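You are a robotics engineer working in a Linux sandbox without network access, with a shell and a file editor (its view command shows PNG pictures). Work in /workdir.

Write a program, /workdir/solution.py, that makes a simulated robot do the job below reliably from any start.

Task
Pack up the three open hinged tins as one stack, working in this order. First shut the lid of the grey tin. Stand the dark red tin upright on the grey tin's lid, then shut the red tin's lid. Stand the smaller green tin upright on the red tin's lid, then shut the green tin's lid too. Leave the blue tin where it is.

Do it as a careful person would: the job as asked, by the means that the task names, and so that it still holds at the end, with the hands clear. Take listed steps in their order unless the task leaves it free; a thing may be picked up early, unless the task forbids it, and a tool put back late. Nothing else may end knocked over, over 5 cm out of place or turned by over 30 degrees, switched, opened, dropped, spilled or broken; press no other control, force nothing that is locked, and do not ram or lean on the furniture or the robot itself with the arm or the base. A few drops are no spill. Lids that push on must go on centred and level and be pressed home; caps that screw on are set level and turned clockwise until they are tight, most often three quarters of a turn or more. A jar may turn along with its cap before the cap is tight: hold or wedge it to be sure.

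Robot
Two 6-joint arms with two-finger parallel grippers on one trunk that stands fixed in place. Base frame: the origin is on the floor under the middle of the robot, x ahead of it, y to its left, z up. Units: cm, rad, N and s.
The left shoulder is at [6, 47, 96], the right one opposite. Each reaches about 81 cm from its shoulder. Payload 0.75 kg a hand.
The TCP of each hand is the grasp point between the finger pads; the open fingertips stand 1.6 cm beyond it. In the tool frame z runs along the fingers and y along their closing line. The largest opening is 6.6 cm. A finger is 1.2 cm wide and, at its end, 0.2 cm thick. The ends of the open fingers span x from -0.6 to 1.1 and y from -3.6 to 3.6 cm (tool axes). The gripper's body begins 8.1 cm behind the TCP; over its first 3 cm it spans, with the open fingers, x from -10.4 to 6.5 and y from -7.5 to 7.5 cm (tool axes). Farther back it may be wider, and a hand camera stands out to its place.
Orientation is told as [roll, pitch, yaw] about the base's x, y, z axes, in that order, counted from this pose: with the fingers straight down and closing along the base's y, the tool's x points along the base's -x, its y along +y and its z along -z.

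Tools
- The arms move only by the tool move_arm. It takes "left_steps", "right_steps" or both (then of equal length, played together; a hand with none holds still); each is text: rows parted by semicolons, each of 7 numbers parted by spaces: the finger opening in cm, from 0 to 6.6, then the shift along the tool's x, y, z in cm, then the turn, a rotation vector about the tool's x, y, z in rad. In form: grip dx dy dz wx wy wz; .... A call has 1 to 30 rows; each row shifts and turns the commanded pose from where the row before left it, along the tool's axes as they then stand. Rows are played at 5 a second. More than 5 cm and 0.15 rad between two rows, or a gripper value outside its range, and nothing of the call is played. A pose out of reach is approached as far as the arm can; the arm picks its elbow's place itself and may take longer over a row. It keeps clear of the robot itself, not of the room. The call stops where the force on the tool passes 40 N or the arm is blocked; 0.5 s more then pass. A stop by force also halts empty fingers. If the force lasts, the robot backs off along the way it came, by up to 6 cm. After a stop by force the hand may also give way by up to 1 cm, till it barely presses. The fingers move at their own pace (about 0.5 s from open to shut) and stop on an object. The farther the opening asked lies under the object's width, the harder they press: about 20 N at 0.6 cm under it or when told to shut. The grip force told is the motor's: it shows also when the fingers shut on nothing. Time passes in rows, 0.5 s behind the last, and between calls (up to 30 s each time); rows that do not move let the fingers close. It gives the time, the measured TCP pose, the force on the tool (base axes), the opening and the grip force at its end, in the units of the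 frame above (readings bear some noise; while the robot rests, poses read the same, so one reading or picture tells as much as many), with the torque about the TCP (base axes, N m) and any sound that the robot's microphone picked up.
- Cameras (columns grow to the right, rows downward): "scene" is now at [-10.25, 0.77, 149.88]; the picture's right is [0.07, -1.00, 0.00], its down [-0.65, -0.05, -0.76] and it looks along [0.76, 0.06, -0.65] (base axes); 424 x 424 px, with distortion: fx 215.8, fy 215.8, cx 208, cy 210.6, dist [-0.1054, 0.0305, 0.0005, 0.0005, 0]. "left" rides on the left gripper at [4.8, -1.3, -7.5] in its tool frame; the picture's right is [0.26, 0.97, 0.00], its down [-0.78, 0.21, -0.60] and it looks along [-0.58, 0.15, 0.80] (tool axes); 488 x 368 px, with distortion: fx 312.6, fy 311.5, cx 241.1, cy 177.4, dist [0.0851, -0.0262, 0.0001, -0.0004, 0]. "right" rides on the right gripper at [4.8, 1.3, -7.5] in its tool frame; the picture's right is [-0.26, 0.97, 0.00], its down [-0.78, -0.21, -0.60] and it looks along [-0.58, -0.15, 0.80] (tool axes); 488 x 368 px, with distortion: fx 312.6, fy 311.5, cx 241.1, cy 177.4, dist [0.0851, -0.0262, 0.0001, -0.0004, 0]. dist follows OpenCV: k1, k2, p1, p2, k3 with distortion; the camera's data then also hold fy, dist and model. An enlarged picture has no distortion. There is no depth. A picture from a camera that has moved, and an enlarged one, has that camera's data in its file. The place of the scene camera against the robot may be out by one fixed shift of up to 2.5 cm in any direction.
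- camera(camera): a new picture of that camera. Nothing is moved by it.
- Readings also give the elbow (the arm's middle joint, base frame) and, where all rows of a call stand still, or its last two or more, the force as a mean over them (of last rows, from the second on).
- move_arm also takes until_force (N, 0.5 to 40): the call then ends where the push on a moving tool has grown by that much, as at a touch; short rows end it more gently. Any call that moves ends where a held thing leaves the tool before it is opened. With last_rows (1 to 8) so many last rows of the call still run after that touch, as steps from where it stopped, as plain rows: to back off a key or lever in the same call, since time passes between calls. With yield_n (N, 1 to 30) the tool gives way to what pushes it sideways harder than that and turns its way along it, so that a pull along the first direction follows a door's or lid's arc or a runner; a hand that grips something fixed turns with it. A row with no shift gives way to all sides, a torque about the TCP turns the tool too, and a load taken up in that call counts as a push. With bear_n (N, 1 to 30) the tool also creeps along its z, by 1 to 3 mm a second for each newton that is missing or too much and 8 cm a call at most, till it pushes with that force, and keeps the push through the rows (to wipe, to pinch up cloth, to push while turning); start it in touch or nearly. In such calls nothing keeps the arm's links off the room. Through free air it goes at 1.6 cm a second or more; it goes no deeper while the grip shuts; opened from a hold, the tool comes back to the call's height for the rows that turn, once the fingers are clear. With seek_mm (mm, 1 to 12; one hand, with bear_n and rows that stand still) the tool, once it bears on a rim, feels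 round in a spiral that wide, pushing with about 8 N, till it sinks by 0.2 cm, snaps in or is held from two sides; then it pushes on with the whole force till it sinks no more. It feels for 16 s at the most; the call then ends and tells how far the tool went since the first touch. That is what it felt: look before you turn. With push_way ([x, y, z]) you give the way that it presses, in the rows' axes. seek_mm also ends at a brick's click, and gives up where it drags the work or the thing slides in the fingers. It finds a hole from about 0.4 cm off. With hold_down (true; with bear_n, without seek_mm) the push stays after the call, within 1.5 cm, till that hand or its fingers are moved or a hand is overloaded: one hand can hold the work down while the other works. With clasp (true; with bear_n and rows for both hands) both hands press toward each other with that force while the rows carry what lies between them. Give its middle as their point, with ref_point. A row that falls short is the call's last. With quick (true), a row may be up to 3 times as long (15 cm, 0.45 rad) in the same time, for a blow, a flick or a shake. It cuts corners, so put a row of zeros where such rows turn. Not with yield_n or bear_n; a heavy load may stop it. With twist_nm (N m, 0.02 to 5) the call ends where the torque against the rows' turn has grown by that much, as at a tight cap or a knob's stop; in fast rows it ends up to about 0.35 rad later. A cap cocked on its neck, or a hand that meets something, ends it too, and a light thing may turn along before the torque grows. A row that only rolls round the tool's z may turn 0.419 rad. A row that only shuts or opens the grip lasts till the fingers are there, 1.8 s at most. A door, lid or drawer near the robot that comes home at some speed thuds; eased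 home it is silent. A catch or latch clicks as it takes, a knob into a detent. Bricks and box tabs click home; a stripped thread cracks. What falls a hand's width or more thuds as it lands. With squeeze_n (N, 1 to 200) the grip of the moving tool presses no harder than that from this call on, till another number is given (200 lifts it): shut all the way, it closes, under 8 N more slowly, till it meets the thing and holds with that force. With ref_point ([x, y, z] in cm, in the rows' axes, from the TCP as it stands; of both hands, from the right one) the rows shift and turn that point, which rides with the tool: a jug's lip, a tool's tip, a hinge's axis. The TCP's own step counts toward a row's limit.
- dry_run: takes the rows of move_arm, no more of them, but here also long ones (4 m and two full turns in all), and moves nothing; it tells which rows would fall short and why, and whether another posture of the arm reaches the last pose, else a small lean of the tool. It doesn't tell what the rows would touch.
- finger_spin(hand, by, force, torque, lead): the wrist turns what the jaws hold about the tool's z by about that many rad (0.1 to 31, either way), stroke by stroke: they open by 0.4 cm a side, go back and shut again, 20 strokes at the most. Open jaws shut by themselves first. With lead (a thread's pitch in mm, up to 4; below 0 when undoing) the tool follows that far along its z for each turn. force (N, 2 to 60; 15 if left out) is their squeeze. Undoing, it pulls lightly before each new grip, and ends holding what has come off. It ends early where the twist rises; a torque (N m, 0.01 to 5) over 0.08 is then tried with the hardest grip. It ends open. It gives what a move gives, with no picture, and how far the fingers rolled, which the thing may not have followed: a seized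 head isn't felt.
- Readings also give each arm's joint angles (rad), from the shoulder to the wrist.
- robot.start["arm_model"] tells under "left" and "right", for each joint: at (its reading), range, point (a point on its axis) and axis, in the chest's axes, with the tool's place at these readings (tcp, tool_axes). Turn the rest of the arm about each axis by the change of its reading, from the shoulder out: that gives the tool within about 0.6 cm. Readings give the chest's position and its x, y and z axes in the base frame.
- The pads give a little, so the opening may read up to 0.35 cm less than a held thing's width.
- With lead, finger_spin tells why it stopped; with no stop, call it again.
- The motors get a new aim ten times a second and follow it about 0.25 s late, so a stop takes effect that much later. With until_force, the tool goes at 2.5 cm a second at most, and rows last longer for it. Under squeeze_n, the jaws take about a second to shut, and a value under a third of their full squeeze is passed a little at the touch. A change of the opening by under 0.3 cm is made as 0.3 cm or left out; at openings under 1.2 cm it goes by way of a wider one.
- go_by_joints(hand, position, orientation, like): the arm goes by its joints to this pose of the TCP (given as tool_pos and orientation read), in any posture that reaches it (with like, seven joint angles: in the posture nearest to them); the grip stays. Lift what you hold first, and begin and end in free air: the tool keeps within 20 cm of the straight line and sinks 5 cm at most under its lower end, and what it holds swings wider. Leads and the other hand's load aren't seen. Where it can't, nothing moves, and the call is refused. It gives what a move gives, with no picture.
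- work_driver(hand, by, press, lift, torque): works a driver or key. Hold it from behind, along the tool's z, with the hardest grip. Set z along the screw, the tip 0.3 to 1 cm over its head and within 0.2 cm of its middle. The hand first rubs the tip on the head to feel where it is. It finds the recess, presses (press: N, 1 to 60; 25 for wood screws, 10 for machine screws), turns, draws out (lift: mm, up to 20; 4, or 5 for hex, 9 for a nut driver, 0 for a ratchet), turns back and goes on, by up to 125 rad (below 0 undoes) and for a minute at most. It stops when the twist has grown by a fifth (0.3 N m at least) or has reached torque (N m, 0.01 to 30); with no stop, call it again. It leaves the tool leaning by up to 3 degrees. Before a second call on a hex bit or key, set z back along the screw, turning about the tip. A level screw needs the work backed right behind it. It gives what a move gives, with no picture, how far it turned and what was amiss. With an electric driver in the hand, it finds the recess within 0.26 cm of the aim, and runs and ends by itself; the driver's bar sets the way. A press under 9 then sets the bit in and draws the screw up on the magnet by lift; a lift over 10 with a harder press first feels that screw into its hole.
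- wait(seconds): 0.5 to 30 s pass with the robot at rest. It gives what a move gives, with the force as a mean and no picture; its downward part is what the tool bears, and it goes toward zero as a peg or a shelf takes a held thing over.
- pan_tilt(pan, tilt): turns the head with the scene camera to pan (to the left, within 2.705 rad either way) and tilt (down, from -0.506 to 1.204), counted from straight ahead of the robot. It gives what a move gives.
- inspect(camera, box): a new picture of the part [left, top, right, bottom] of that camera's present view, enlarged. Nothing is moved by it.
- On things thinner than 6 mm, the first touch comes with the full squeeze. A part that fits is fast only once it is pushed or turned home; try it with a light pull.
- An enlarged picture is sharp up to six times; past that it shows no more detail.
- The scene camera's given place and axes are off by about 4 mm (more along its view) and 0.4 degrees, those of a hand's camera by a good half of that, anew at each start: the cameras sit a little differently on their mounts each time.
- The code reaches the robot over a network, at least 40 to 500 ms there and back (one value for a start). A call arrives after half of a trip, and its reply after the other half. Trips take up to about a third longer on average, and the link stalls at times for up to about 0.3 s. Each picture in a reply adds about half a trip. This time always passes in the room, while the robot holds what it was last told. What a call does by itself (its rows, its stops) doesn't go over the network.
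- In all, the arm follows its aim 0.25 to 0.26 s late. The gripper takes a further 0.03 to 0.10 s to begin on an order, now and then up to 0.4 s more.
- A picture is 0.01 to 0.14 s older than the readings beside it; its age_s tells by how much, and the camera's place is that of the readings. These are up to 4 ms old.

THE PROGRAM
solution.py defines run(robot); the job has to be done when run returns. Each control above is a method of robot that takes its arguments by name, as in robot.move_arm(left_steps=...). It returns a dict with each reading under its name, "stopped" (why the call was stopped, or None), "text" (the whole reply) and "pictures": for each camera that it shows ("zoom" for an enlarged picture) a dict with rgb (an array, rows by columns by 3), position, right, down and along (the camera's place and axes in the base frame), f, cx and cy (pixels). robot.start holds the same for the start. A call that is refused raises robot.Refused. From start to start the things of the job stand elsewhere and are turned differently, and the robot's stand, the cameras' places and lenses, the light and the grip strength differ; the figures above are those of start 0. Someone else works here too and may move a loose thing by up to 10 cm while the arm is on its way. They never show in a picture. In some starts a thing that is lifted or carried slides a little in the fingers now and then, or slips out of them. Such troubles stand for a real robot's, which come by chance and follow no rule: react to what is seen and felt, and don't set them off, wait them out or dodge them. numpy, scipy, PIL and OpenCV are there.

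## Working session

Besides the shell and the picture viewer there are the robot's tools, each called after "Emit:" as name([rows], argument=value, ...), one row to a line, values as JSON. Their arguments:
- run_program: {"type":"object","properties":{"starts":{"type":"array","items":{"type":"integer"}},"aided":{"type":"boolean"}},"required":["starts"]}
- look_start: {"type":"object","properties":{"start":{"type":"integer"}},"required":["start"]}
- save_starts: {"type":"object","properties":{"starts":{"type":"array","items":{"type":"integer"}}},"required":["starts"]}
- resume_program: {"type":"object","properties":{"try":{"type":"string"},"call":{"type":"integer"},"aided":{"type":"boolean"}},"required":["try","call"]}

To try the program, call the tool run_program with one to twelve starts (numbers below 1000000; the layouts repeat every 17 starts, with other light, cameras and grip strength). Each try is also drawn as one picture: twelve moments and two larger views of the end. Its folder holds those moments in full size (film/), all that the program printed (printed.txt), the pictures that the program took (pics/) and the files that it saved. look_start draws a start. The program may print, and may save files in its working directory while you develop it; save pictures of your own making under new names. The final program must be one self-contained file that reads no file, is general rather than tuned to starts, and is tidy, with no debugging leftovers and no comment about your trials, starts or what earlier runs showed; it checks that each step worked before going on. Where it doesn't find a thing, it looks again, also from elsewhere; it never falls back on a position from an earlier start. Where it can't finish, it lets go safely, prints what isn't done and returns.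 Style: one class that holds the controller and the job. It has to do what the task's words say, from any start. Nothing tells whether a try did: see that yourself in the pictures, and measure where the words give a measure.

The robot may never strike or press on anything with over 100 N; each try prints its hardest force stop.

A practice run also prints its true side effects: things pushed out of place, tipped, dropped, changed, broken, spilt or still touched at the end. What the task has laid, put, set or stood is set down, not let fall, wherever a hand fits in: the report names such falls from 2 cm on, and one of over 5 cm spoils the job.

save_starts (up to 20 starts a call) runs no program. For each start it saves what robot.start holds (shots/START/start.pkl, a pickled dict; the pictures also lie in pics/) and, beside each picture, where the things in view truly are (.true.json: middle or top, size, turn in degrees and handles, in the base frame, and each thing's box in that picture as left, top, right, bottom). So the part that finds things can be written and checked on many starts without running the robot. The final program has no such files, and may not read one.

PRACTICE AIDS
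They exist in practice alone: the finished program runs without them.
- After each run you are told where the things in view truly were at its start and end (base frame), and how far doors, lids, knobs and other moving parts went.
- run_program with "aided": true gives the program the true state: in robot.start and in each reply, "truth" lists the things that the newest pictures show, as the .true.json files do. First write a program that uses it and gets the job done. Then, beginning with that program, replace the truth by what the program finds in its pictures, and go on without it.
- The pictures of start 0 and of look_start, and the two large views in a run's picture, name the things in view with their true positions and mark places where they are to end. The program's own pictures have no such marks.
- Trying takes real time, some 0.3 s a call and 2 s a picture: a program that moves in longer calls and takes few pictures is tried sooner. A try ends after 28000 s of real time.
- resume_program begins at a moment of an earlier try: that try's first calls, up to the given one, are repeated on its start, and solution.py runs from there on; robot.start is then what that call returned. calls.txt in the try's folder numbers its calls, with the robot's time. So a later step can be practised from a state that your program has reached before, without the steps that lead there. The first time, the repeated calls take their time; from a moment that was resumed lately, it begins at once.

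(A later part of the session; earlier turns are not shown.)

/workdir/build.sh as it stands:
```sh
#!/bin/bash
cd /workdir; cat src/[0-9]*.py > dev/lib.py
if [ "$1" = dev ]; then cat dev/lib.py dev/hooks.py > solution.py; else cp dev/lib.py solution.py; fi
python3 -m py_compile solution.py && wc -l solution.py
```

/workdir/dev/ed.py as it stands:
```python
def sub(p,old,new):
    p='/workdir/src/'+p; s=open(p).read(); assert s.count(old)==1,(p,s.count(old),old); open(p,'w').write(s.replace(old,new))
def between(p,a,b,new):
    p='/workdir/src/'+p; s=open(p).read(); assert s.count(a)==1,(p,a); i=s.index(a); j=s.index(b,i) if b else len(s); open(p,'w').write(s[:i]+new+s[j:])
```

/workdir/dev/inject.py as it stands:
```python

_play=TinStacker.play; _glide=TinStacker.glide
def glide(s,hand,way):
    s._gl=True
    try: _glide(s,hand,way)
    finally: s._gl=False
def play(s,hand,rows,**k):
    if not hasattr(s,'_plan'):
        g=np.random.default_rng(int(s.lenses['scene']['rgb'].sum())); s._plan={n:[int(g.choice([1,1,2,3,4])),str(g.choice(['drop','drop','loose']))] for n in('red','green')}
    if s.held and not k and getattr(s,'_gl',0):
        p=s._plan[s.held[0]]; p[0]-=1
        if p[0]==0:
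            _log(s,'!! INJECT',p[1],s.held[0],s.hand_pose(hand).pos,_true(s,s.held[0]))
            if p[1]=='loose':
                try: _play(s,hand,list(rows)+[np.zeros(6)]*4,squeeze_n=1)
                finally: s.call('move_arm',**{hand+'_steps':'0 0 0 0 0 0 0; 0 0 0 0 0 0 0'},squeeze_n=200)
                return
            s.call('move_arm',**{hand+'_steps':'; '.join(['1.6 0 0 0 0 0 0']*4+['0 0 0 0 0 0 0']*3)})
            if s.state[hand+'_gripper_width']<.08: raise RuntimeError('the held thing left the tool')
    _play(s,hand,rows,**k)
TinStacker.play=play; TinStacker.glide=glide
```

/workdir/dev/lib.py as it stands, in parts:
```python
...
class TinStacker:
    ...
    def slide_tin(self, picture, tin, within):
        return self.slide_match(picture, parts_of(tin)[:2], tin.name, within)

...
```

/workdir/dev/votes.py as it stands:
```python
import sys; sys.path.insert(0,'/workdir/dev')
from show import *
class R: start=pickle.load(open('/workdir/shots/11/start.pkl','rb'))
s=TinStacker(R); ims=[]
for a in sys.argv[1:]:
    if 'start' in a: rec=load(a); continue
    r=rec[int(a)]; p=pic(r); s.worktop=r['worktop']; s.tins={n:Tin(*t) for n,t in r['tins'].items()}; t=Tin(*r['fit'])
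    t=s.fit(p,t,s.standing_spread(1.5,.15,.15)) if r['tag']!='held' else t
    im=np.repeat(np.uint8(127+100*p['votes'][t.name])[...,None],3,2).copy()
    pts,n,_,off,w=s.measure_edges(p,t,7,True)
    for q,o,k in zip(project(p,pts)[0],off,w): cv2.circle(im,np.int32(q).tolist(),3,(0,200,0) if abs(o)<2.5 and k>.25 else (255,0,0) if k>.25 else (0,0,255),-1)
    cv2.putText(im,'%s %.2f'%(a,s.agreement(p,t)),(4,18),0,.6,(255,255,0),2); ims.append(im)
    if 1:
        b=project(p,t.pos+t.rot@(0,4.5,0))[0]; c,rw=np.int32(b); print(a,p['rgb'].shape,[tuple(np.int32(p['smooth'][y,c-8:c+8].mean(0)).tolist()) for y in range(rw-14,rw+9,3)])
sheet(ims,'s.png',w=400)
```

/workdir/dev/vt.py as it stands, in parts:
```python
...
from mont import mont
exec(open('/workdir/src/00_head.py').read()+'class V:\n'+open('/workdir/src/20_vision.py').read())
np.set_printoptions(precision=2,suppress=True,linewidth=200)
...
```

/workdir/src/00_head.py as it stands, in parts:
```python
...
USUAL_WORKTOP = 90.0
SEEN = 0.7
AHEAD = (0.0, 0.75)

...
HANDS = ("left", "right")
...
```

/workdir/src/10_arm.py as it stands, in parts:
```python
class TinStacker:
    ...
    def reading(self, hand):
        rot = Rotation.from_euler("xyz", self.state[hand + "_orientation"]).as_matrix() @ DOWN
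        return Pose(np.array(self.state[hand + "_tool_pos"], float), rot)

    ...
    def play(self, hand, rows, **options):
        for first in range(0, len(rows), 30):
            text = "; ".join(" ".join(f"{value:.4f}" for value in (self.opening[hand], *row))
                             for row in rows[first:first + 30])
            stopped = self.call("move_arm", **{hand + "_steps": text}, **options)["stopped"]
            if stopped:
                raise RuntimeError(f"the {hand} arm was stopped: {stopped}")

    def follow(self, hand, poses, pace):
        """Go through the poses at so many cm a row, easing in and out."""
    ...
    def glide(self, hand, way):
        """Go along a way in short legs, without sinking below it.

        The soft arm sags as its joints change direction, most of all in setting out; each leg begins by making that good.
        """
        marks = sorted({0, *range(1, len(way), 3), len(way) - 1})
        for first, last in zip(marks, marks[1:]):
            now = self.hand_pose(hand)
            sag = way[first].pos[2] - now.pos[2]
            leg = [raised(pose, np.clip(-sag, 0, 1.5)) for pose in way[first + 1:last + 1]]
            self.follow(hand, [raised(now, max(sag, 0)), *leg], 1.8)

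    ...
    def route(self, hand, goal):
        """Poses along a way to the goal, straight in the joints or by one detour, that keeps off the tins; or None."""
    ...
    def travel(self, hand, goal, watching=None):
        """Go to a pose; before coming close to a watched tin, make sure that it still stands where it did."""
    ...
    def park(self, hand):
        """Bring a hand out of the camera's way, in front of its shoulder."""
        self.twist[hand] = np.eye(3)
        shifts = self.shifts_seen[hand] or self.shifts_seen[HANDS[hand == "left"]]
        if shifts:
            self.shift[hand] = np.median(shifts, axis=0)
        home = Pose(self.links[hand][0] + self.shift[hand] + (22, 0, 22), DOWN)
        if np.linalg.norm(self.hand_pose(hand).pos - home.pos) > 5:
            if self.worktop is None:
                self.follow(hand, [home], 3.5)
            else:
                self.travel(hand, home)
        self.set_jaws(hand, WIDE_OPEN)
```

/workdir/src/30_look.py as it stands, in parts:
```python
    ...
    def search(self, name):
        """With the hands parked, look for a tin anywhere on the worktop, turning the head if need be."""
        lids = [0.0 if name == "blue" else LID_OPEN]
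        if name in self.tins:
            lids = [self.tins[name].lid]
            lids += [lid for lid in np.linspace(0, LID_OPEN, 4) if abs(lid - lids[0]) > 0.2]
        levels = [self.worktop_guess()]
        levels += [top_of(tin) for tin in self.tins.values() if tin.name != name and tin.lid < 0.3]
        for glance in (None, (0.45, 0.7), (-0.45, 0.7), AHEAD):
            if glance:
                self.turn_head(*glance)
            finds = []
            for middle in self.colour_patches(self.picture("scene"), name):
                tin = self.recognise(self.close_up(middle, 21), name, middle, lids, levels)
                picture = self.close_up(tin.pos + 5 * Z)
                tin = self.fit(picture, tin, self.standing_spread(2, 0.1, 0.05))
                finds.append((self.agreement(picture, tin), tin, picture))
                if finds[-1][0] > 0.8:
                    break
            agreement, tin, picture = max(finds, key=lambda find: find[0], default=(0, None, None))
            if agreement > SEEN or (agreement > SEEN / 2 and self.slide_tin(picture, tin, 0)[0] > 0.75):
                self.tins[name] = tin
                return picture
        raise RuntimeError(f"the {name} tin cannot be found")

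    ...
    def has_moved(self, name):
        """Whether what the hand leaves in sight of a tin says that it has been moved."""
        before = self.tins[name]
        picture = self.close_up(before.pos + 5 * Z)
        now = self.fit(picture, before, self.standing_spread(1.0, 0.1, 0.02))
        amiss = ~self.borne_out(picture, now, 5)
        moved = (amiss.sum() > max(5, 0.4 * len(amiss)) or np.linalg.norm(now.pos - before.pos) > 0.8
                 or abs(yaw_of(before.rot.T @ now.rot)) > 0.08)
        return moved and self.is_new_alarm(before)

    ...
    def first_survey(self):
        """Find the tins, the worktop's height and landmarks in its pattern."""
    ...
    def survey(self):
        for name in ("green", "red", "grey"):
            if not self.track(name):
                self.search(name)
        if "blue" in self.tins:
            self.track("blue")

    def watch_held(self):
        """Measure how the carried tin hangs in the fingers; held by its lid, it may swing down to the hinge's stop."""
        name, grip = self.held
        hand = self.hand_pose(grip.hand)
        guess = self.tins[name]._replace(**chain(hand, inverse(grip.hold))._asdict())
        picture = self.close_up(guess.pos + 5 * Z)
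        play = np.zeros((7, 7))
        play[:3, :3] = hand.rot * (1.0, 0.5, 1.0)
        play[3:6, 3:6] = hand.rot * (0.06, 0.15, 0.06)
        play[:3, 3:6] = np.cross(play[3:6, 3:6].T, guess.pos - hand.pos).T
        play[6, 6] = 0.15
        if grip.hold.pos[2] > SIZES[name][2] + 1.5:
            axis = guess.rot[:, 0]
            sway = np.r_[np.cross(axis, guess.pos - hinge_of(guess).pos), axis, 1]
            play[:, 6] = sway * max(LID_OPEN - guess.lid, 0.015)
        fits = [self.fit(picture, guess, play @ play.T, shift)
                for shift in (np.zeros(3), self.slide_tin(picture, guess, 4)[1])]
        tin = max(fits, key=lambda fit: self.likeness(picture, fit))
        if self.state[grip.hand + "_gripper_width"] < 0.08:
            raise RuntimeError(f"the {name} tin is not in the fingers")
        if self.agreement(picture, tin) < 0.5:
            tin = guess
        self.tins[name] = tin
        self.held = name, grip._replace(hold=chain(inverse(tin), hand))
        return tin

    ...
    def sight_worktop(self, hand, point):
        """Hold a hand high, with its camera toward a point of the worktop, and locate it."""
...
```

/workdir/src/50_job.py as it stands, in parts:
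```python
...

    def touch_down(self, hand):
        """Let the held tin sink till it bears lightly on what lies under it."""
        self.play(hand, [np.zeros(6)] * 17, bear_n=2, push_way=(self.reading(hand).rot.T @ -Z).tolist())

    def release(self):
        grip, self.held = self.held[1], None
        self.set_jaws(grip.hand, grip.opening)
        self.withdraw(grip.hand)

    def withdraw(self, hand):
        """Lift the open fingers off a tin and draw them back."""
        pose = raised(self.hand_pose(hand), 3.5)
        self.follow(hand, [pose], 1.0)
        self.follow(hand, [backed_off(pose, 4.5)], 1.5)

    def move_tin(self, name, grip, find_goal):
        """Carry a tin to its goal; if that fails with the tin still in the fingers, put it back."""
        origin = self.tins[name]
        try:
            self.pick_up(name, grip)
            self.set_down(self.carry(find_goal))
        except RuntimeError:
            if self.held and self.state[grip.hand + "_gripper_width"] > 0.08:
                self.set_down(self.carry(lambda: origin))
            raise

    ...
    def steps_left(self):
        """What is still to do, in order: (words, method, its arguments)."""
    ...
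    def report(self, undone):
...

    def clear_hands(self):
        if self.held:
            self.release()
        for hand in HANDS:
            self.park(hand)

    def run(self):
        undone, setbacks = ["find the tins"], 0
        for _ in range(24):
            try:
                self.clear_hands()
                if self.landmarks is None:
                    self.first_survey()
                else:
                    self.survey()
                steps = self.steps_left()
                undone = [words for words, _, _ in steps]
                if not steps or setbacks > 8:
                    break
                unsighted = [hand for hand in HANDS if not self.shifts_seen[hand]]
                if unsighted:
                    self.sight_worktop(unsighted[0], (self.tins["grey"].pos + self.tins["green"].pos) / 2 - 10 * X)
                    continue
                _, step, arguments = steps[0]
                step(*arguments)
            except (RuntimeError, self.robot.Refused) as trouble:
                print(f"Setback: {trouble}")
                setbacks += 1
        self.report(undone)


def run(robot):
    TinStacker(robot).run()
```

Emit:
run_program(starts=[51,52,53,54,56,58], aided=true)

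```text
start 51: the program ran to its end; ended at 377 s after 281 calls; force stops 0; side effects: none; picture: runs/027_start51/film.png
truly, at the start (base frame, cm): pocket change tin lid middle [34.6, 10.0, 101.4], turned to 108.0 degrees (shut 0.0, open 108.0); mending tin middle [38.9, 28.0, 94.2], turned 90.0 degrees; mending tin lid middle [32.6, 28.0, 101.4], turned to 108.0 degrees (shut 0.0, open 108.0); plant label tin middle [36.0, -15.5, 94.7], turned -87.0 degrees; plant label tin lid middle [41.6, -15.2, 101.9], turned to 108.0 degrees (shut 0.0, open 108.0); thread spool middle [40.2, 27.4, 93.6], turned 83.0 degrees; thread spool middle [40.2, 23.1, 93.6], turned 97.0 degrees; plant label middle [37.7, -15.3, 92.0], turned -87.0 degrees; pocket change tin middle [40.9, 10.0, 94.2], turned 90.0 degrees
truly, at the end (base frame, cm): pocket change tin lid middle [41.1, 10.0, 97.3], turned to -0.0 degrees (shut 0.0, open 108.0); mending tin middle [40.7, 10.0, 100.5], turned 89.0 degrees; mending tin lid middle [40.8, 10.0, 103.6], turned to -0.0 degrees (shut 0.0, open 108.0); plant label tin middle [40.8, 10.4, 107.3], turned 90.0 degrees; plant label tin lid middle [41.0, 10.4, 110.9], turned to -0.0 degrees (shut 0.0, open 108.0)
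truly, parts that move: pocket change tin lid turns from 0 (shut) to 108 (open) degrees: 108 at the start, -0 to 108 on the way, -0 at the end; mending tin lid turns from 0 (shut) to 108 (open) degrees: 108 at the start, -0 to 108 on the way, -0 at the end; plant label tin lid turns from 0 (shut) to 108 (open) degrees: 108 at the start, -0 to 108 on the way, -0 at the end; flower bulb tin lid turns from 0 (shut) to 108 (open) degrees: -0 at the start, -0 to -0 on the way, -0 at the end; food box cabinet drawer slides from 0 (shut) to 392 (open) mm: 0 at the start, 0 to 0 on the way, 0 at the end; pan cabinet drawer slides from 0 (shut) to 392 (open) mm: 0 at the start, 0 to 0 on the way, 0 at the end
Setback: the held thing left the tool
The three tins are stacked and shut.

start 52: the program ran to its end; ended at 433 s after 270 calls; force stops 0; side effects: thread spool tipped; thread spool tipped; picture: runs/027_start52/film.png
truly, at the start (base frame, cm): pocket change tin lid middle [46.7, 12.0, 101.4], turned to 108.0 degrees (shut 0.0, open 108.0); mending tin middle [51.0, 30.0, 94.2], turned 90.0 degrees; mending tin lid middle [44.7, 30.0, 101.4], turned to 108.0 degrees (shut 0.0, open 108.0); plant label tin middle [50.8, -8.7, 94.7], turned 34.0 degrees; plant label tin lid middle [47.6, -4.1, 101.9], turned to 108.0 degrees (shut 0.0, open 108.0); thread spool middle [52.3, 25.1, 93.6], turned 97.0 degrees; thread spool middle [52.3, 29.4, 93.6], turned 83.0 degrees; pocket change tin middle [53.0, 12.0, 94.2], turned 90.0 degrees
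truly, at the end (base frame, cm): pocket change tin lid middle [53.2, 12.0, 97.3], turned to -0.0 degrees (shut 0.0, open 108.0); mending tin middle [52.8, 11.8, 100.5], turned 90.0 degrees; mending tin lid middle [53.0, 11.8, 103.6], turned to -0.0 degrees (shut 0.0, open 108.0); plant label tin middle [52.8, 11.7, 107.3], turned 89.0 degrees; plant label tin lid middle [53.0, 11.7, 110.9], turned to -0.0 degrees (shut 0.0, open 108.0)
truly, parts that move: pocket change tin lid turns from 0 (shut) to 108 (open) degrees: 108 at the start, -0 to 108 on the way, -0 at the end; mending tin lid turns from 0 (shut) to 108 (open) degrees: 108 at the start, -0 to 108 on the way, -0 at the end; plant label tin lid turns from 0 (shut) to 108 (open) degrees: 108 at the start, -0 to 108 on the way, -0 at the end; food box cabinet drawer slides from 0 (shut) to 392 (open) mm: 0 at the start, 0 to 0 on the way, 0 at the end; flower bulb tin lid turns from 0 (shut) to 108 (open) degrees: -0 at the start, -0 to -0 on the way, -0 at the end; pan cabinet drawer slides from 0 (shut) to 392 (open) mm: 0 at the start, 0 to 0 on the way, 0 at the end
Setback: the held thing left the tool
The three tins are stacked and shut.

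start 53: the program ran to its end; ended at 216 s after 320 calls; force stops 0; side effects: mending tin tipped; thread spool tipped; thread spool tipped; thread spool on the floor; thread spool on the floor; thread spool was pushed out of place; picture: runs/027_start53/film.png
truly, at the start (base frame, cm): pocket change tin lid middle [27.5, 5.0, 101.4], turned to 108.0 degrees (shut 0.0, open 108.0); mending tin middle [31.8, 23.0, 94.2], turned 90.0 degrees; mending tin lid middle [25.5, 23.0, 101.4], turned to 108.0 degrees (shut 0.0, open 108.0); plant label tin middle [39.6, -15.3, 94.7], turned -14.0 degrees; plant label tin lid middle [40.9, -9.8, 101.9], turned to 108.0 degrees (shut 0.0, open 108.0); thread spool middle [33.1, 18.1, 93.6], turned 97.0 degrees; plant label middle [38.9, -17.5, 92.0], turned -14.0 degrees; plant label middle [39.4, -15.6, 92.0], turned -13.0 degrees; pan cabinet drawer middle [48.5, 39.0, 77.0], slid to 0.0 (shut 0.0, open 39.2)
truly, at the end (base frame, cm): pocket change tin lid middle [34.0, 5.0, 97.4], turned to -0.0 degrees (shut 0.0, open 108.0); mending tin middle [25.6, 23.7, 7.5], turned -144.0 degrees; plant label tin middle [39.6, -15.3, 94.7], turned -14.0 degrees; plant label tin lid middle [40.9, -9.8, 101.9], turned to 108.0 degrees (shut 0.0, open 108.0); plant label middle [38.9, -17.5, 92.0], turned -14.0 degrees; plant label middle [39.4, -15.6, 92.0], turned -13.0 degrees; plant label middle [39.9, -13.6, 92.0], turned -14.0 degrees
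truly, parts that move: pocket change tin lid turns from 0 (shut) to 108 (open) degrees: 108 at the start, -0 to 108 on the way, -0 at the end; mending tin lid turns from 0 (shut) to 108 (open) degrees: 108 at the start, 33.2 to 108 on the way, 33.2 at the end; plant label tin lid turns from 0 (shut) to 108 (open) degrees: 108 at the start, 108 to 108 on the way, 108 at the end; pan cabinet drawer slides from 0 (shut) to 392 (open) mm: 0 at the start, 0 to 0 on the way, -0 at the end; flower bulb tin lid turns from 0 (shut) to 108 (open) degrees: -0 at the start, -0 to -0 on the way, -0 at the end; food box cabinet drawer slides from 0 (shut) to 392 (open) mm: 0 at the start, 0 to 0 on the way, 0 at the end
Setback: the held thing left the tool
Setback: the red tin cannot be found
Setback: the red tin cannot be found
Setback: the red tin cannot be found
Setback: the red tin cannot be found
Setback: the red tin cannot be found
Setback: the red tin cannot be found
Setback: the red tin cannot be found
Setback: the red tin cannot be found
Setback: the red tin cannot be found
Setback: the red tin cannot be found
Setback: the red tin cannot be found
Setback: the red tin cannot be found
Setback: the red tin cannot be found
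Setback: the red tin cannot be found
Setback: the red tin cannot be found
Setback: the red tin cannot be found
Setback: the red tin cannot be found
Setback: the red tin cannot be found
Setback: the red tin cannot be found
Setback: the red tin cannot be found
Not done: stand the red tin on the grey one; shut the red tin; stand the green tin on the red one; shut the green tin

start 54: the program ran to its end; ended at 205 s after 187 calls; force stops 1, the hardest at 40 N; side effects: thread spool tipped; thread spool tipped; mending tin lid is still touched; mending tin was dropped, not set down; mending tin was let fall 6 cm into its place; picture: runs/027_start54/film.png
truly, at the start (base frame, cm): pocket change tin lid middle [41.7, 10.0, 101.4], turned to 108.0 degrees (shut 0.0, open 108.0); mending tin middle [46.0, 28.0, 94.2], turned 90.0 degrees; mending tin lid middle [39.7, 28.0, 101.4], turned to 108.0 degrees (shut 0.0, open 108.0); plant label tin middle [49.5, -10.8, 94.7], turned 14.0 degrees; plant label tin lid middle [48.2, -5.3, 101.9], turned to 108.0 degrees (shut 0.0, open 108.0); thread spool middle [47.3, 23.1, 93.6], turned 97.0 degrees
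truly, at the end (base frame, cm): pocket change tin lid middle [49.0, 8.9, 97.3], turned to -0.0 degrees (shut 0.0, open 108.0); mending tin middle [44.5, 24.0, 97.2], turned 101.0 degrees; mending tin lid middle [44.4, 25.4, 100.1], turned to -0.0 degrees (shut 0.0, open 108.0); plant label tin middle [49.5, -10.8, 94.7], turned 14.0 degrees; plant label tin lid middle [48.2, -5.3, 101.9], turned to 108.0 degrees (shut 0.0, open 108.0); pocket change tin middle [48.8, 8.9, 94.2], turned 90.0 degrees; pan cabinet drawer middle [53.5, 44.0, 77.0], slid to 0.0 (shut 0.0, open 39.2); flower bulb tin lid middle [70.2, 10.0, 98.4], turned to -0.0 degrees (shut 0.0, open 108.0); flower bulb tin middle [70.0, 10.0, 94.7], turned 90.0 degrees; plant label middle [49.4, -11.1, 92.0], turned 15.0 degrees; plant label middle [49.9, -13.1, 92.0], turned 13.0 degrees
truly, parts that move: pocket change tin lid turns from 0 (shut) to 108 (open) degrees: 108 at the start, -0 to 108 on the way, -0 at the end; mending tin lid turns from 0 (shut) to 108 (open) degrees: 108 at the start, -0 to 108 on the way, -0 at the end; plant label tin lid turns from 0 (shut) to 108 (open) degrees: 108 at the start, 108 to 108 on the way, 108 at the end; flower bulb tin lid turns from 0 (shut) to 108 (open) degrees: -0 at the start, -0 to -0 on the way, -0 at the end; food box cabinet drawer slides from 0 (shut) to 392 (open) mm: 0 at the start, 0 to 0 on the way, 0 at the end; pan cabinet drawer slides from 0 (shut) to 392 (open) mm: 0 at the start, 0 to 0 on the way, 0 at the end
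Setback: the held thing left the tool
Setback: the red tin cannot be found
Setback: the red tin cannot be found
Setback: the red tin cannot be found
Setback: the red tin cannot be found
Setback: the red tin has moved
Setback: the left arm was stopped: stopped in row 1 (left hand): the force on the tool passed its limit at 40 N (the readings are from after the stop); the commanded pose is now the measured one
Setback: there is no free way for the left arm
Setback: there is no free way for the left arm
Setback: there is no free way for the left arm
Setback: there is no free way for the left arm
Setback: there is no free way for the left arm
Setback: there is no free way for the left arm
Setback: there is no free way for the left arm
Setback: there is no free way for the left arm
Setback: there is no free way for the left arm
Setback: there is no free way for the left arm
Setback: there is no free way for the left arm
Setback: there is no free way for the left arm
Setback: there is no free way for the left arm
Setback: there is no free way for the left arm
Not done: stand the red tin on the grey one; shut the red tin; stand the green tin on the red one; shut the green tin

start 56: the program ran to its end; ended at 414 s after 422 calls; force stops 0; side effects: thread spool tipped; mending tin was dropped, not set down; mending tin was let fall 7 cm into its place; picture: runs/027_start56/film.png
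truly, at the start (base frame, cm): pocket change tin lid middle [32.1, 5.0, 101.4], turned to 108.0 degrees (shut 0.0, open 108.0); mending tin middle [36.4, 23.0, 94.2], turned 90.0 degrees; mending tin lid middle [30.1, 23.0, 101.4], turned to 108.0 degrees (shut 0.0, open 108.0); plant label tin middle [40.3, -14.2, 94.7], turned -10.0 degrees; plant label tin lid middle [41.3, -8.7, 101.9], turned to 108.0 degrees (shut 0.0, open 108.0); thread spool middle [37.7, 18.1, 93.6], turned 97.0 degrees; thread spool middle [37.7, 22.4, 93.6], turned 83.0 degrees; pocket change tin middle [38.4, 5.0, 94.2], turned 90.0 degrees; brass token middle [40.3, 8.2, 92.0], turned 86.0 degrees; brass token middle [40.2, 4.1, 92.0], turned 93.0 degrees; brass token middle [40.0, 0.4, 92.0], turned 90.0 degrees; plant label middle [39.8, -16.4, 92.0], turned -10.0 degrees; plant label middle [40.1, -14.5, 92.0], turned -9.0 degrees; flower bulb tin lid middle [60.6, 5.0, 98.4], turned to -0.0 degrees (shut 0.0, open 108.0); plant label middle [40.4, -12.5, 92.0], turned -10.0 degrees
truly, at the end (base frame, cm): pocket change tin lid middle [38.6, 5.0, 97.4], turned to -0.0 degrees (shut 0.0, open 108.0); mending tin middle [33.1, 22.4, 94.2], turned 84.0 degrees; mending tin lid middle [26.9, 23.0, 101.4], turned to 107.4 degrees (shut 0.0, open 108.0); plant label tin middle [40.3, -14.2, 94.7], turned -10.0 degrees; plant label tin lid middle [41.3, -8.7, 101.9], turned to 108.0 degrees (shut 0.0, open 108.0); thread spool middle [31.2, 20.9, 93.6], turned 99.0 degrees; thread spool middle [32.5, 17.4, 93.2], turned 88.0 degrees; plant label middle [39.8, -16.4, 92.0], turned -10.0 degrees; plant label middle [40.1, -14.5, 92.0], turned -9.0 degrees; plant label middle [40.4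, -12.5, 92.0], turned -10.0 degrees
truly, parts that move: pocket change tin lid turns from 0 (shut) to 108 (open) degrees: 108 at the start, -0 to 108 on the way, -0 at the end; mending tin lid turns from 0 (shut) to 108 (open) degrees: 108 at the start, 101 to 108 on the way, 107.4 at the end; plant label tin lid turns from 0 (shut) to 108 (open) degrees: 108 at the start, 108 to 108 on the way, 108 at the end; flower bulb tin lid turns from 0 (shut) to 108 (open) degrees: -0 at the start, -0 to -0 on the way, -0 at the end; pan cabinet drawer slides from 0 (shut) to 392 (open) mm: 0 at the start, 0 to 0 on the way, 0 at the end
Setback: the held thing left the tool
Setback: the red tin does not arrive over its place
Setback: the red tin does not arrive over its place
Setback: the red tin does not arrive over its place
Setback: the red tin does not arrive over its place
Setback: the red tin does not arrive over its place
Setback: the red tin does not arrive over its place
Setback: the red tin does not arrive over its place
Setback: the red tin does not arrive over its place
Not done: stand the red tin on the grey one; shut the red tin; stand the green tin on the red one; shut the green tin

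start 58: the program ran to its end; ended at 301 s after 268 calls; force stops 0; side effects: none; picture: runs/027_start58/film.png
truly, at the start (base frame, cm): pocket change tin lid middle [46.7, 17.2, 101.4], turned to 108.0 degrees (shut 0.0, open 108.0); mending tin middle [51.0, 35.2, 94.2], turned 90.0 degrees; mending tin lid middle [44.7, 35.2, 101.4], turned to 108.0 degrees (shut 0.0, open 108.0); plant label tin middle [37.0, -0.3, 94.7], turned 174.0 degrees; plant label tin lid middle [36.4, -5.9, 101.9], turned to 108.0 degrees (shut 0.0, open 108.0); plant label middle [37.4, 2.0, 92.0], turned 174.0 degrees; thread spool middle [52.3, 30.3, 93.6], turned 97.0 degrees; pocket change tin middle [53.0, 17.2, 94.2], turned 90.0 degrees; plant label middle [37.2, 0.0, 92.0], turned 175.0 degrees; thread spool middle [52.3, 34.6, 93.6], turned 83.0 degrees; plant label middle [37.0, -2.0, 92.0], turned 174.0 degrees
truly, at the end (base frame, cm): pocket change tin lid middle [53.2, 17.1, 97.3], turned to -0.0 degrees (shut 0.0, open 108.0); mending tin middle [47.8, 32.1, 97.4], turned 127.0 degrees; mending tin lid middle [40.9, 31.2, 103.8], turned to 105.7 degrees (shut 0.0, open 108.0); plant label tin middle [37.0, -0.3, 94.7], turned 174.0 degrees; plant label tin lid middle [36.4, -5.9, 101.9], turned to 108.0 degrees (shut 0.0, open 108.0); thread spool middle [47.1, 37.7, 94.2], turned 96.0 degrees; thread spool middle [48.6, 35.7, 95.5], turned 61.0 degrees
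truly, parts that move: pocket change tin lid turns from 0 (shut) to 108 (open) degrees: 108 at the start, -0 to 108 on the way, -0 at the end; mending tin lid turns from 0 (shut) to 108 (open) degrees: 108 at the start, 102.6 to 108 on the way, 105.7 at the end; plant label tin lid turns from 0 (shut) to 108 (open) degrees: 108 at the start, 108 to 108 on the way, 108 at the end; pan cabinet drawer slides from 0 (shut) to 392 (open) mm: 0 at the start, 0 to 0 on the way, 0 at the end; flower bulb tin lid turns from 0 (shut) to 108 (open) degrees: -0 at the start, -0 to -0 on the way, -0 at the end; food box cabinet drawer slides from 0 (shut) to 392 (open) mm: 0 at the start, 0 to 0 on the way, 0 at the end
Setback: the grey tin has moved
Setback: the red tin does not arrive over its place
Setback: the held thing left the tool
Setback: no hand can bring the red tin to the grey one
Setback: no hand can bring the red tin to the grey one
Setback: no hand can bring the red tin to the grey one
Setback: no hand can bring the red tin to the grey one
Setback: no hand can bring the red tin to the grey one
Setback: no hand can bring the red tin to the grey one
Not done: stand the red tin on the grey one; shut the red tin; stand the green tin on the red one; shut the green tin
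```

```bash
cd /workdir; ./build.sh; for k in 51 52 53 54 56 58; do echo == $k; grep INJECT runs/027_start$k/log.txt | sed -e 's/  */ /g' | cut -c1-150; done; echo; sed -e 's/  */ /g' runs/027_start56/log.txt | awk '/INJECT/{f=1} f{print}' | grep -v "blue\|moved?\|green\|track.*grey" | head -34 | cut -c1-175
```

```text
1241 solution.py
== 51
 93.0 !! INJECT loose red [ 33.82 29.31 106.03] TRUE [38.8, 27.9] foot 93.85 yaw 90.0 tilt 1 lid 108.0
 197.9 !! INJECT drop green [ 34.25 -12.51 100.83] TRUE [36.2, -14.7] foot 95.35 yaw -110.0 tilt 1 lid 108.0
== 52
 119.4 !! INJECT drop red [ 44.27 27.67 116.04] TRUE [51.8, 29.1] foot 99.85 yaw 90.0 tilt 1 lid 108.0
 283.7 !! INJECT drop green [ 47.83 -5.2 106.64] TRUE [50.9, -8.7] foot 93.55 yaw 34.0 tilt 1 lid 108.0
== 53
 78.8 !! INJECT drop red [ 26.27 22.86 113.32] TRUE [32.0, 22.2] foot 101.15 yaw 91.0 tilt 1 lid 108.0
== 54
 98.2 !! INJECT drop red [ 38.84 22.78 113.02] TRUE [46.3, 22.4] foot 101.65 yaw 90.0 tilt 0 lid 108.0
== 56
 82.8 !! INJECT drop red [ 30.7 23.62 113.27] TRUE [36.2, 21.8] foot 101.25 yaw 90.0 tilt 1 lid 108.0
== 58
 163.9 !! INJECT drop red [ 46.82 29.58 112.92] TRUE [51.6, 30.0] foot 101.25 yaw 90.0 tilt 1 lid 108.0

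 82.8 !! INJECT drop red [ 30.7 23.62 113.27] TRUE [36.2, 21.8] foot 101.25 yaw 90.0 tilt 1 lid 108.0
 86.6 ~ heard: thud
 86.6 !! follow RuntimeError('the held thing left the tool')
 86.6 !! move_tin RuntimeError('the held thing left the tool')
 86.6 !! stack RuntimeError('the held thing left the tool')
 86.6 release TRUE [34.8, 21.9] foot 91.45 yaw 86.0 tilt 0 lid 103.2
 89.8 mv l [ 30.72 23.6 116.81] err [-0.01 -0.08 0.26] 1.0 F 15 str 0.00
 91.2 mv l [ 29.48 25.88 120.49] err [ 0.49 -0.3 -0.82] 1.1 F 10 str 0.00
 95.0 mv l [ 28.68 48.12 118.68] err [-0.59 0.31 0.37] 1.7 F 16 str 0.76
 96.4 track#39 False red [ 37.42 23.32 101.5 ] yaw 89.9 tilt 1.7 lid 108.0 ag 0.00 TRUE [34.8, 21.9] foot 91.45 yaw 86.0 tilt 0 lid 103.2 
 96.4 search#42 red [36.02 23.5 91.61] yaw 86.4 tilt 0.0 lid 102.8 ag 0.93 TRUE [34.8, 21.9] foot 91.45 yaw 86.0 tilt 0 lid 103.2 
 96.4 STACK red grey call 88
 96.4 MOVE red left [ 0. 6.29 12.11] z [-0.5 -0.19 -0.84] x [ 0.87 -0.11 -0.49] 6.0
 102.2 mv l [ 30.85 38.65 114.16] err [ 0.68 0.09 -0.01] 1.2 F 15 str 0.00
 104.9 mv l [ 28.62 27.48 109.63] err [-0.09 -0.06 -0.11] 0.6 F 13 str 0.00
 104.9 locate#46 left True [0.8 1.31 1.01] [-1.81 -2.23 -1.33]
 107.5 mv l [ 28.62 27.48 109.63] err [-0.32 0.21 0.05] 1.0 F 9 str 0.00
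 109.1 mv l [ 29.18 25.69 106.68] err [-0.07 -0.03 0.59] 0.4 F 8 str 0.00
 109.9 mv l [ 29.18 25.69 106.68] err [ 0.04 -0.11 0.01] 0.3 F 6 str 0.00
 111.7 mv l [ 29.74 23.9 103.72] err [0.08 0.21 0.07] 0.3 F 9 str 0.00
 113.3 jaws l 0.0 0.68 22.0
 114.7 mv l [ 29.75 24.07 106.46] err [-0.09 0.11 -1.21] 1.6 F 11 str 0.00
 115.9 mv l [ 29.75 24.07 106.46] err [ 0.09 -0.07 -0.33] 0.7 F 10 str 0.00
 115.9 held#49 red [35.47 23.57 93.53] yaw 87.0 tilt 7.4 lid 111.2 ag 0.93 TRUE [34.5, 21.9] foot 93.35 yaw 86.0 tilt 7 lid 108.0 w 0.68
 115.9 held#51 red [35.46 23.55 93.58] yaw 86.9 tilt 7.4 lid 111.3 ag 0.93 TRUE [34.5, 21.9] foot 93.45 yaw 86.0 tilt 7 lid 108.0 w 0.68
 115.9 held#53 red [35.46 23.53 93.61] yaw 87.0 tilt 7.5 lid 111.4 ag 0.93 TRUE [34.5, 21.9] foot 93.45 yaw 86.0 tilt 7 lid 108.0 w 0.68
 115.9 held#55 red [35.48 23.54 93.63] yaw 87.2 tilt 7.4 lid 111.4 ag 0.96 TRUE [34.5, 21.9] foot 93.45 yaw 86.0 tilt 7 lid 108.0 w 0.68
 115.9 held#57 red [35.49 23.52 93.65] yaw 86.9 tilt 7.4 lid 111.4 ag 0.96 TRUE [34.5, 21.8] foot 93.45 yaw 86.0 tilt 7 lid 108.0 w 0.68
 115.9 held#59 red [35.48 23.51 93.68] yaw 87.0 tilt 7.4 lid 111.5 ag 0.96 TRUE [34.5, 21.8] foot 93.55 yaw 86.0 tilt 7 lid 108.0 w 0.68
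 115.9 held#61 red [35.49 23.51 93.7 ] yaw 87.1 tilt 7.4 lid 111.6 ag 0.96 TRUE [34.5, 21.8] foot 93.55 yaw 86.0 tilt 7 lid 108.0 w 0.68
 120.6 mv l [ 28.85 24.43 105.2 ] err [ 0.18 -0.17 0.66] 0.6 F 13 str 0.00
 121.4 mv l [ 28.85 24.43 105.2 ] err [ 0.01 -0.06 0.08] 0.4 F 12 str 0.00
 121.4 held#62 red [36.01 23.64 93.43] yaw 86.4 tilt 0.2 lid 111.5 ag 0.93 TRUE [34.7, 22.0] foot 93.25 yaw 86.0 tilt 1 lid 108.0 w 0.68
 121.4 touching [ 28.86 24.36 105.28] [9.5, -6.0, 3.9]
```

```bash
cd /workdir && sed -e 's/  */ /g' runs/027_start58/log.txt | awk '/INJECT/{f=1} f{print}' | grep -v "blue\|green\|track.*grey\| mv " | head -30 | cut -c1-175
```

```text
 163.9 !! INJECT drop red [ 46.82 29.58 112.92] TRUE [51.6, 30.0] foot 101.25 yaw 90.0 tilt 1 lid 108.0
 166.5 !! follow RuntimeError('the held thing left the tool')
 166.5 !! move_tin RuntimeError('the held thing left the tool')
 166.5 !! stack RuntimeError('the held thing left the tool')
 166.5 release TRUE [48.8, 32.1] foot 94.75 yaw 128.0 tilt 24 lid 102.6
 177.6 track#85 False red [ 52.77 33.85 100.55] yaw 88.6 tilt 0.8 lid 107.8 ag 0.00 TRUE [47.8, 32.1] foot 94.65 yaw 127.0 tilt 29 lid 105.7 
 177.6 search#88 red [52. 34.18 91.25] yaw 157.5 tilt 0.0 lid 4.4 ag 0.49 TRUE [47.8, 32.1] foot 94.65 yaw 127.0 tilt 29 lid 105.7 
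 177.6 search#96 grey [55.47 16.52 91.25] yaw 89.4 tilt 0.0 lid -2.0 ag 0.00 lid -0.0 
 177.6 STACK red grey call 169
 177.6 stopover 4 None 0.0s
 177.6 stopover 2 None 0.0s
 177.6 stopover 4 None 0.0s
 177.6 stopover 2 None 0.0s
 177.6 stopover 4 None 0.0s
 177.6 stopover 2 None 0.0s
 189.2 locate#98 left True [ 1.82 -0.25 0.38] [ 2.4 -1.01 -0.18]
 195.0 locate#99 right True [ 0.86 -0.94 0.19] [2.52 2.62 1.59]
 198.8 !! stack RuntimeError('no hand can bring the red tin to the grey one')
 198.8 track#101 False red [52. 34.18 91.25] yaw 157.5 tilt 0.0 lid 4.4 ag 0.50 TRUE [47.8, 32.1] foot 94.65 yaw 127.0 tilt 29 lid 105.7 
 198.8 search#104 red [52.01 34.18 91.25] yaw 157.3 tilt 0.0 lid 4.6 ag 0.49 TRUE [47.8, 32.1] foot 94.65 yaw 127.0 tilt 29 lid 105.7 
 198.8 STACK red grey call 182
 198.8 stopover 4 None 0.0s
 198.8 stopover 2 None 0.0s
 198.8 stopover 4 None 0.0s
 198.8 stopover 2 None 0.0s
 198.8 stopover 4 None 0.0s
 198.8 stopover 2 None 0.0s
 206.4 locate#107 left True [ 1.81 -0.23 0.36] [ 2.42 -0.96 -0.16]
 212.2 locate#108 right True [ 0.91 -0.98 0.18] [2.47 2.66 1.63]
 216.0 !! stack RuntimeError('no hand can bring the red tin to the grey one')
```

```bash
cd /workdir && sed -e 's/  */ /g' runs/027_start54/log.txt | grep -v "blue\|green" | grep -B14 -A3 -m1 "STOPPED" | cut -c1-165; echo; sed -e 's/  */ /g' runs/027_start58/log.txt | grep "grey" | head -12 | cut -c1-150; python3 dev/show.py 027_start58 $(grep -o "moved?#[0-9]* True" runs/027_start58/log.txt | head -1 | tr -dc 0-9) 027_start54 $(grep -o "search#[0-9]*  red" runs/027_start54/log.txt | tail -1 | tr -dc 0-9) 027_start58 88
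```

```text
 187.3 track#119 True grey [47.47 10.23 91.07] yaw 90.1 tilt 0.0 lid 0.1 ag 0.84 lid -0.0 
 187.3 STACK red grey call 179
 187.3 stopover 4 None 0.0s
 187.3 stopover 2 None 0.0s
 187.3 stopover 4 None 0.0s
 187.3 stopover 2 None 0.0s
 187.3 MOVE red left [-7.35 0.7 5.3 ] z [ 0. 0.77 -0.64] x [ 0. -0.64 -0.77] 3.0
 197.2 mv l [ 31.85 36.07 108.74] err [-0.21 0.26 0.93] 0.8 F 4 str 0.00
 197.2 moved?#121 False red [45.95 28.04 91.06] yaw -36.4 tilt 0.0 lid 62.9 ag 0.42 TRUE [43.0, 23.8] foot 94.65 yaw 95.0 tilt 29 lid 56.1 
 199.4 ~ heard: thud
 199.4 mv l [ 37.27 28.64 100.86] err [0.08 0.19 0.55] 2.2 F 19 str 0.00
 199.4 locate#122 left False [-0.7 0.72 -0.11] [0. 0. 0.]
 201.6 moved?#123 False red [45.95 28.04 91.06] yaw -36.4 tilt 0.0 lid 62.9 ag 0.00 TRUE [43.4, 24.0] foot 94.55 yaw 100.0 tilt 27 lid -0.0 
 203.7 mv l [38.86 30.8 98.61] err [ 0.17 -0.47 1.34] 2.4 F 28 str 0.00
 205.0 STOPPED stopped in row 1 (left hand): the force on the tool passed its limit at 40 N (the readings are from after the stop); the commanded pose is now the mea
 205.0 !! follow RuntimeError('the left arm was stopped: stopped in row 1 (left hand): the force on the tool passed its limit at 40 N (the readings are from after th
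 205.0 !! move_tin RuntimeError('the left arm was stopped: stopped in row 1 (left hand): the force on the tool passed its limit at 40 N (the readings are from after 
 205.0 !! stack RuntimeError('the left arm was stopped: stopped in row 1 (left hand): the force on the tool passed its limit at 40 N (the readings are from after the

 3.5 search#13 grey [54.99 16.67 91.18] yaw 91.0 tilt 0.0 lid 106.7 ag 0.00 lid 108.0 
 19.3 track#20 True grey [54.9 16.57 91.25] yaw 90.1 tilt 0.0 lid 106.8 ag 0.84 lid 108.0 
 29.3 track#25 True grey [54.91 16.63 91.25] yaw 90.9 tilt 0.0 lid 106.7 ag 0.86 lid 108.0 
 29.3 SHUT grey call 33
 35.3 moved?#27 True grey [54.91 16.63 91.25] yaw 90.9 tilt 0.0 lid 106.7 ag 0.52 TRUE [53.0, 17.2] foot 91.45 yaw 90.0 tilt 0 lid 108.0 
 35.3 !! shut_lid RuntimeError('the grey tin has moved')
 38.4 track#30 True grey [54.89 16.52 91.25] yaw 89.7 tilt 0.0 lid 106.9 ag 0.72 lid 108.0 
 38.4 SHUT grey call 40
 44.0 moved?#32 False grey [54.89 16.52 91.25] yaw 89.7 tilt 0.0 lid 106.9 ag 0.47 TRUE [53.0, 17.2] foot 91.45 yaw 90.0 tilt 0 lid 108.0 
 46.1 moved?#33 False grey [54.89 16.52 91.25] yaw 89.7 tilt 0.0 lid 106.9 ag 0.00 TRUE [53.0, 17.2] foot 91.45 yaw 90.0 tilt 0 lid 108.0 
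 79.9 track#37 False grey [54.89 16.52 91.25] yaw 89.7 tilt 0.0 lid 0.0 ag 0.57 lid -0.0 
 79.9 search#44 grey [55.14 16.72 91.25] yaw 92.8 tilt 0.0 lid 1.2 ag 0.00 lid -0.0 
```

View /workdir/pics/s.png

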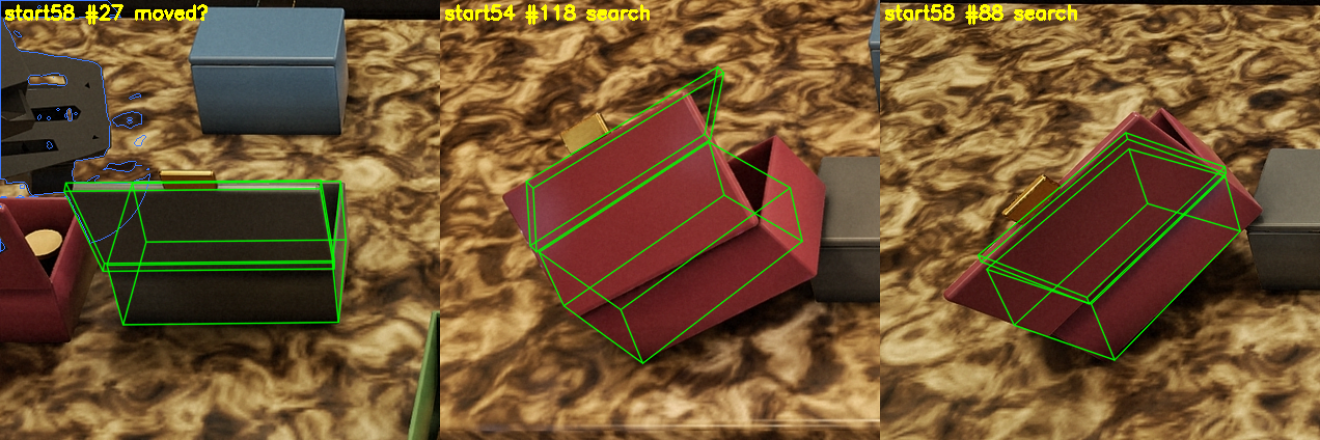

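```bash
cd /workdir/dev && python3 - <<'E'
from ed import *
sub('10_arm.py','marks = sorted({0, *range(1, len(way), 3), len(way) - 1})','marks = [0, *range(1, len(way) - 1, 3), len(way) - 1]')
sub('10_arm.py','''            if self.worktop is None:
                self.follow(hand, [home], 3.5)
            else:
                self.travel(hand, home)
''','''            if self.worktop is None:
                self.follow(hand, [home], 3.5)
            else:
                if not self.route(hand, home):
                    self.withdraw(hand)
                self.travel(hand, home)
''')
sub('00_head.py','SEEN = 0.7\n','''# The share of a tin's outline that a picture must bear out; grey and blue stand out less from their surroundings.
SEEN = {"red": 0.7, "green": 0.7, "grey": 0.55, "blue": 0.55}
''')
sub('30_look.py','''            if agreement > SEEN or (agreement > SEEN / 2 and self.slide_tin(picture, tin, 0)[0] > 0.75):
''','''            if agreement > SEEN[name] or (name == "grey" and agreement > 0.35
                                          and self.slide_tin(picture, tin, 0)[0] > 0.75):
''')
s=open('/workdir/src/30_look.py').read().replace('< SEEN:','< SEEN[name]:'); open('/workdir/src/30_look.py','w').write(s)
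sub('30_look.py','max(5, 0.4 * len(amiss))','max(5, (1.1 - SEEN[name]) * len(amiss))')
sub('30_look.py','''        if self.state[grip.hand + "_gripper_width"] < 0.08:
''','''        if not self.is_holding():
''')
between('50_job.py','    def touch_down(','    def release(','''    def touch_down(self, hand):
        """Let the held tin sink till it bears lightly on what lies under it."""
        for _ in range(4):
            before = self.reading(hand)
            self.play(hand, [np.zeros(6)] * 17, bear_n=2, push_way=(before.rot.T @ -Z).tolist())
            if before.pos[2] - self.reading(hand).pos[2] < 3:
                return

    def is_holding(self):
        return self.held is not None and self.state[self.held[1].hand + "_gripper_width"] > 0.08

''')
sub('50_job.py','''            if self.held and self.state[grip.hand + "_gripper_width"] > 0.08:
''','''            if self.is_holding():
''')
between('50_job.py','    def clear_hands(','def run(robot)','''    def clear_hands(self):
        try:
            if self.is_holding():
                self.touch_down(self.held[1].hand)
        finally:
            if self.held:
                self.release()
        for hand in HANDS:
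            self.park(hand)

    def run(self):
        """Look, do the next step, and look again, so that each step is checked before the one after it."""
        undone, setbacks = ["find the tins"], 0
        for rounds_left in reversed(range(28)):
            try:
                self.clear_hands()
                if setbacks > 8:
                    break
                if self.landmarks is None:
                    self.first_survey()
                else:
                    self.survey()
                steps = self.steps_left()
                undone = [words for words, _, _ in steps]
                if not steps or not rounds_left:
                    break
                unsighted = [hand for hand in HANDS if not self.shifts_seen[hand]]
                if unsighted:
                    self.sight_worktop(unsighted[0], (self.tins["grey"].pos + self.tins["green"].pos) / 2 - 10 * X)
                    continue
                _, step, arguments = steps[0]
                step(*arguments)
            except (RuntimeError, self.robot.Refused) as trouble:
                print(f"Setback: {trouble}")
                setbacks += 1
        self.report(undone)


''')
E
cd .. && grep -n "SEEN" src/*.py | cut -c1-120; ./build.sh dev; python3 dev/votes.py 027_start58 20 30 37 | cut -c1-10
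```

```text
src/00_head.py:30:SEEN = {"red": 0.7, "green": 0.7, "grey": 0.55, "blue": 0.55}
src/30_look.py:109:            if agreement > SEEN[name] or (name == "grey" and agreement > 0.35
src/30_look.py:121:        if self.agreement(picture, tin) < SEEN[name]:
src/30_look.py:133:        if covered and self.agreement(picture, fits[0]) < SEEN[name]:
src/30_look.py:136:        if self.agreement(picture, tin) < SEEN[name]:
src/30_look.py:147:        moved = (amiss.sum() > max(5, (1.1 - SEEN[name]) * len(amiss)) or np.linalg.norm(now.pos - be
1318 solution.py
20 (424, 4
30 (424, 4
37 (424, 4
```

View /workdir/pics/s.png

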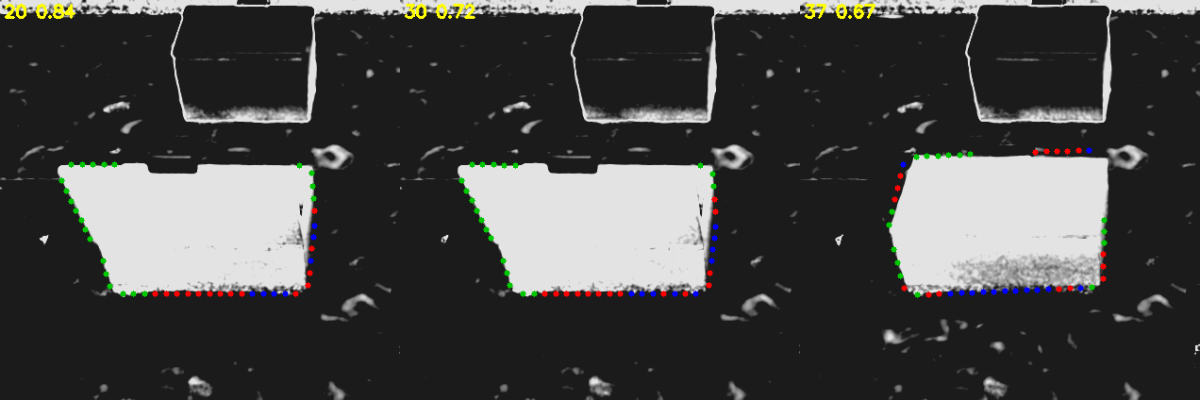

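```bash
cd /workdir; cat dev/lib.py dev/hooks.py dev/inject.py > solution.py
```

```text
(no output)
```

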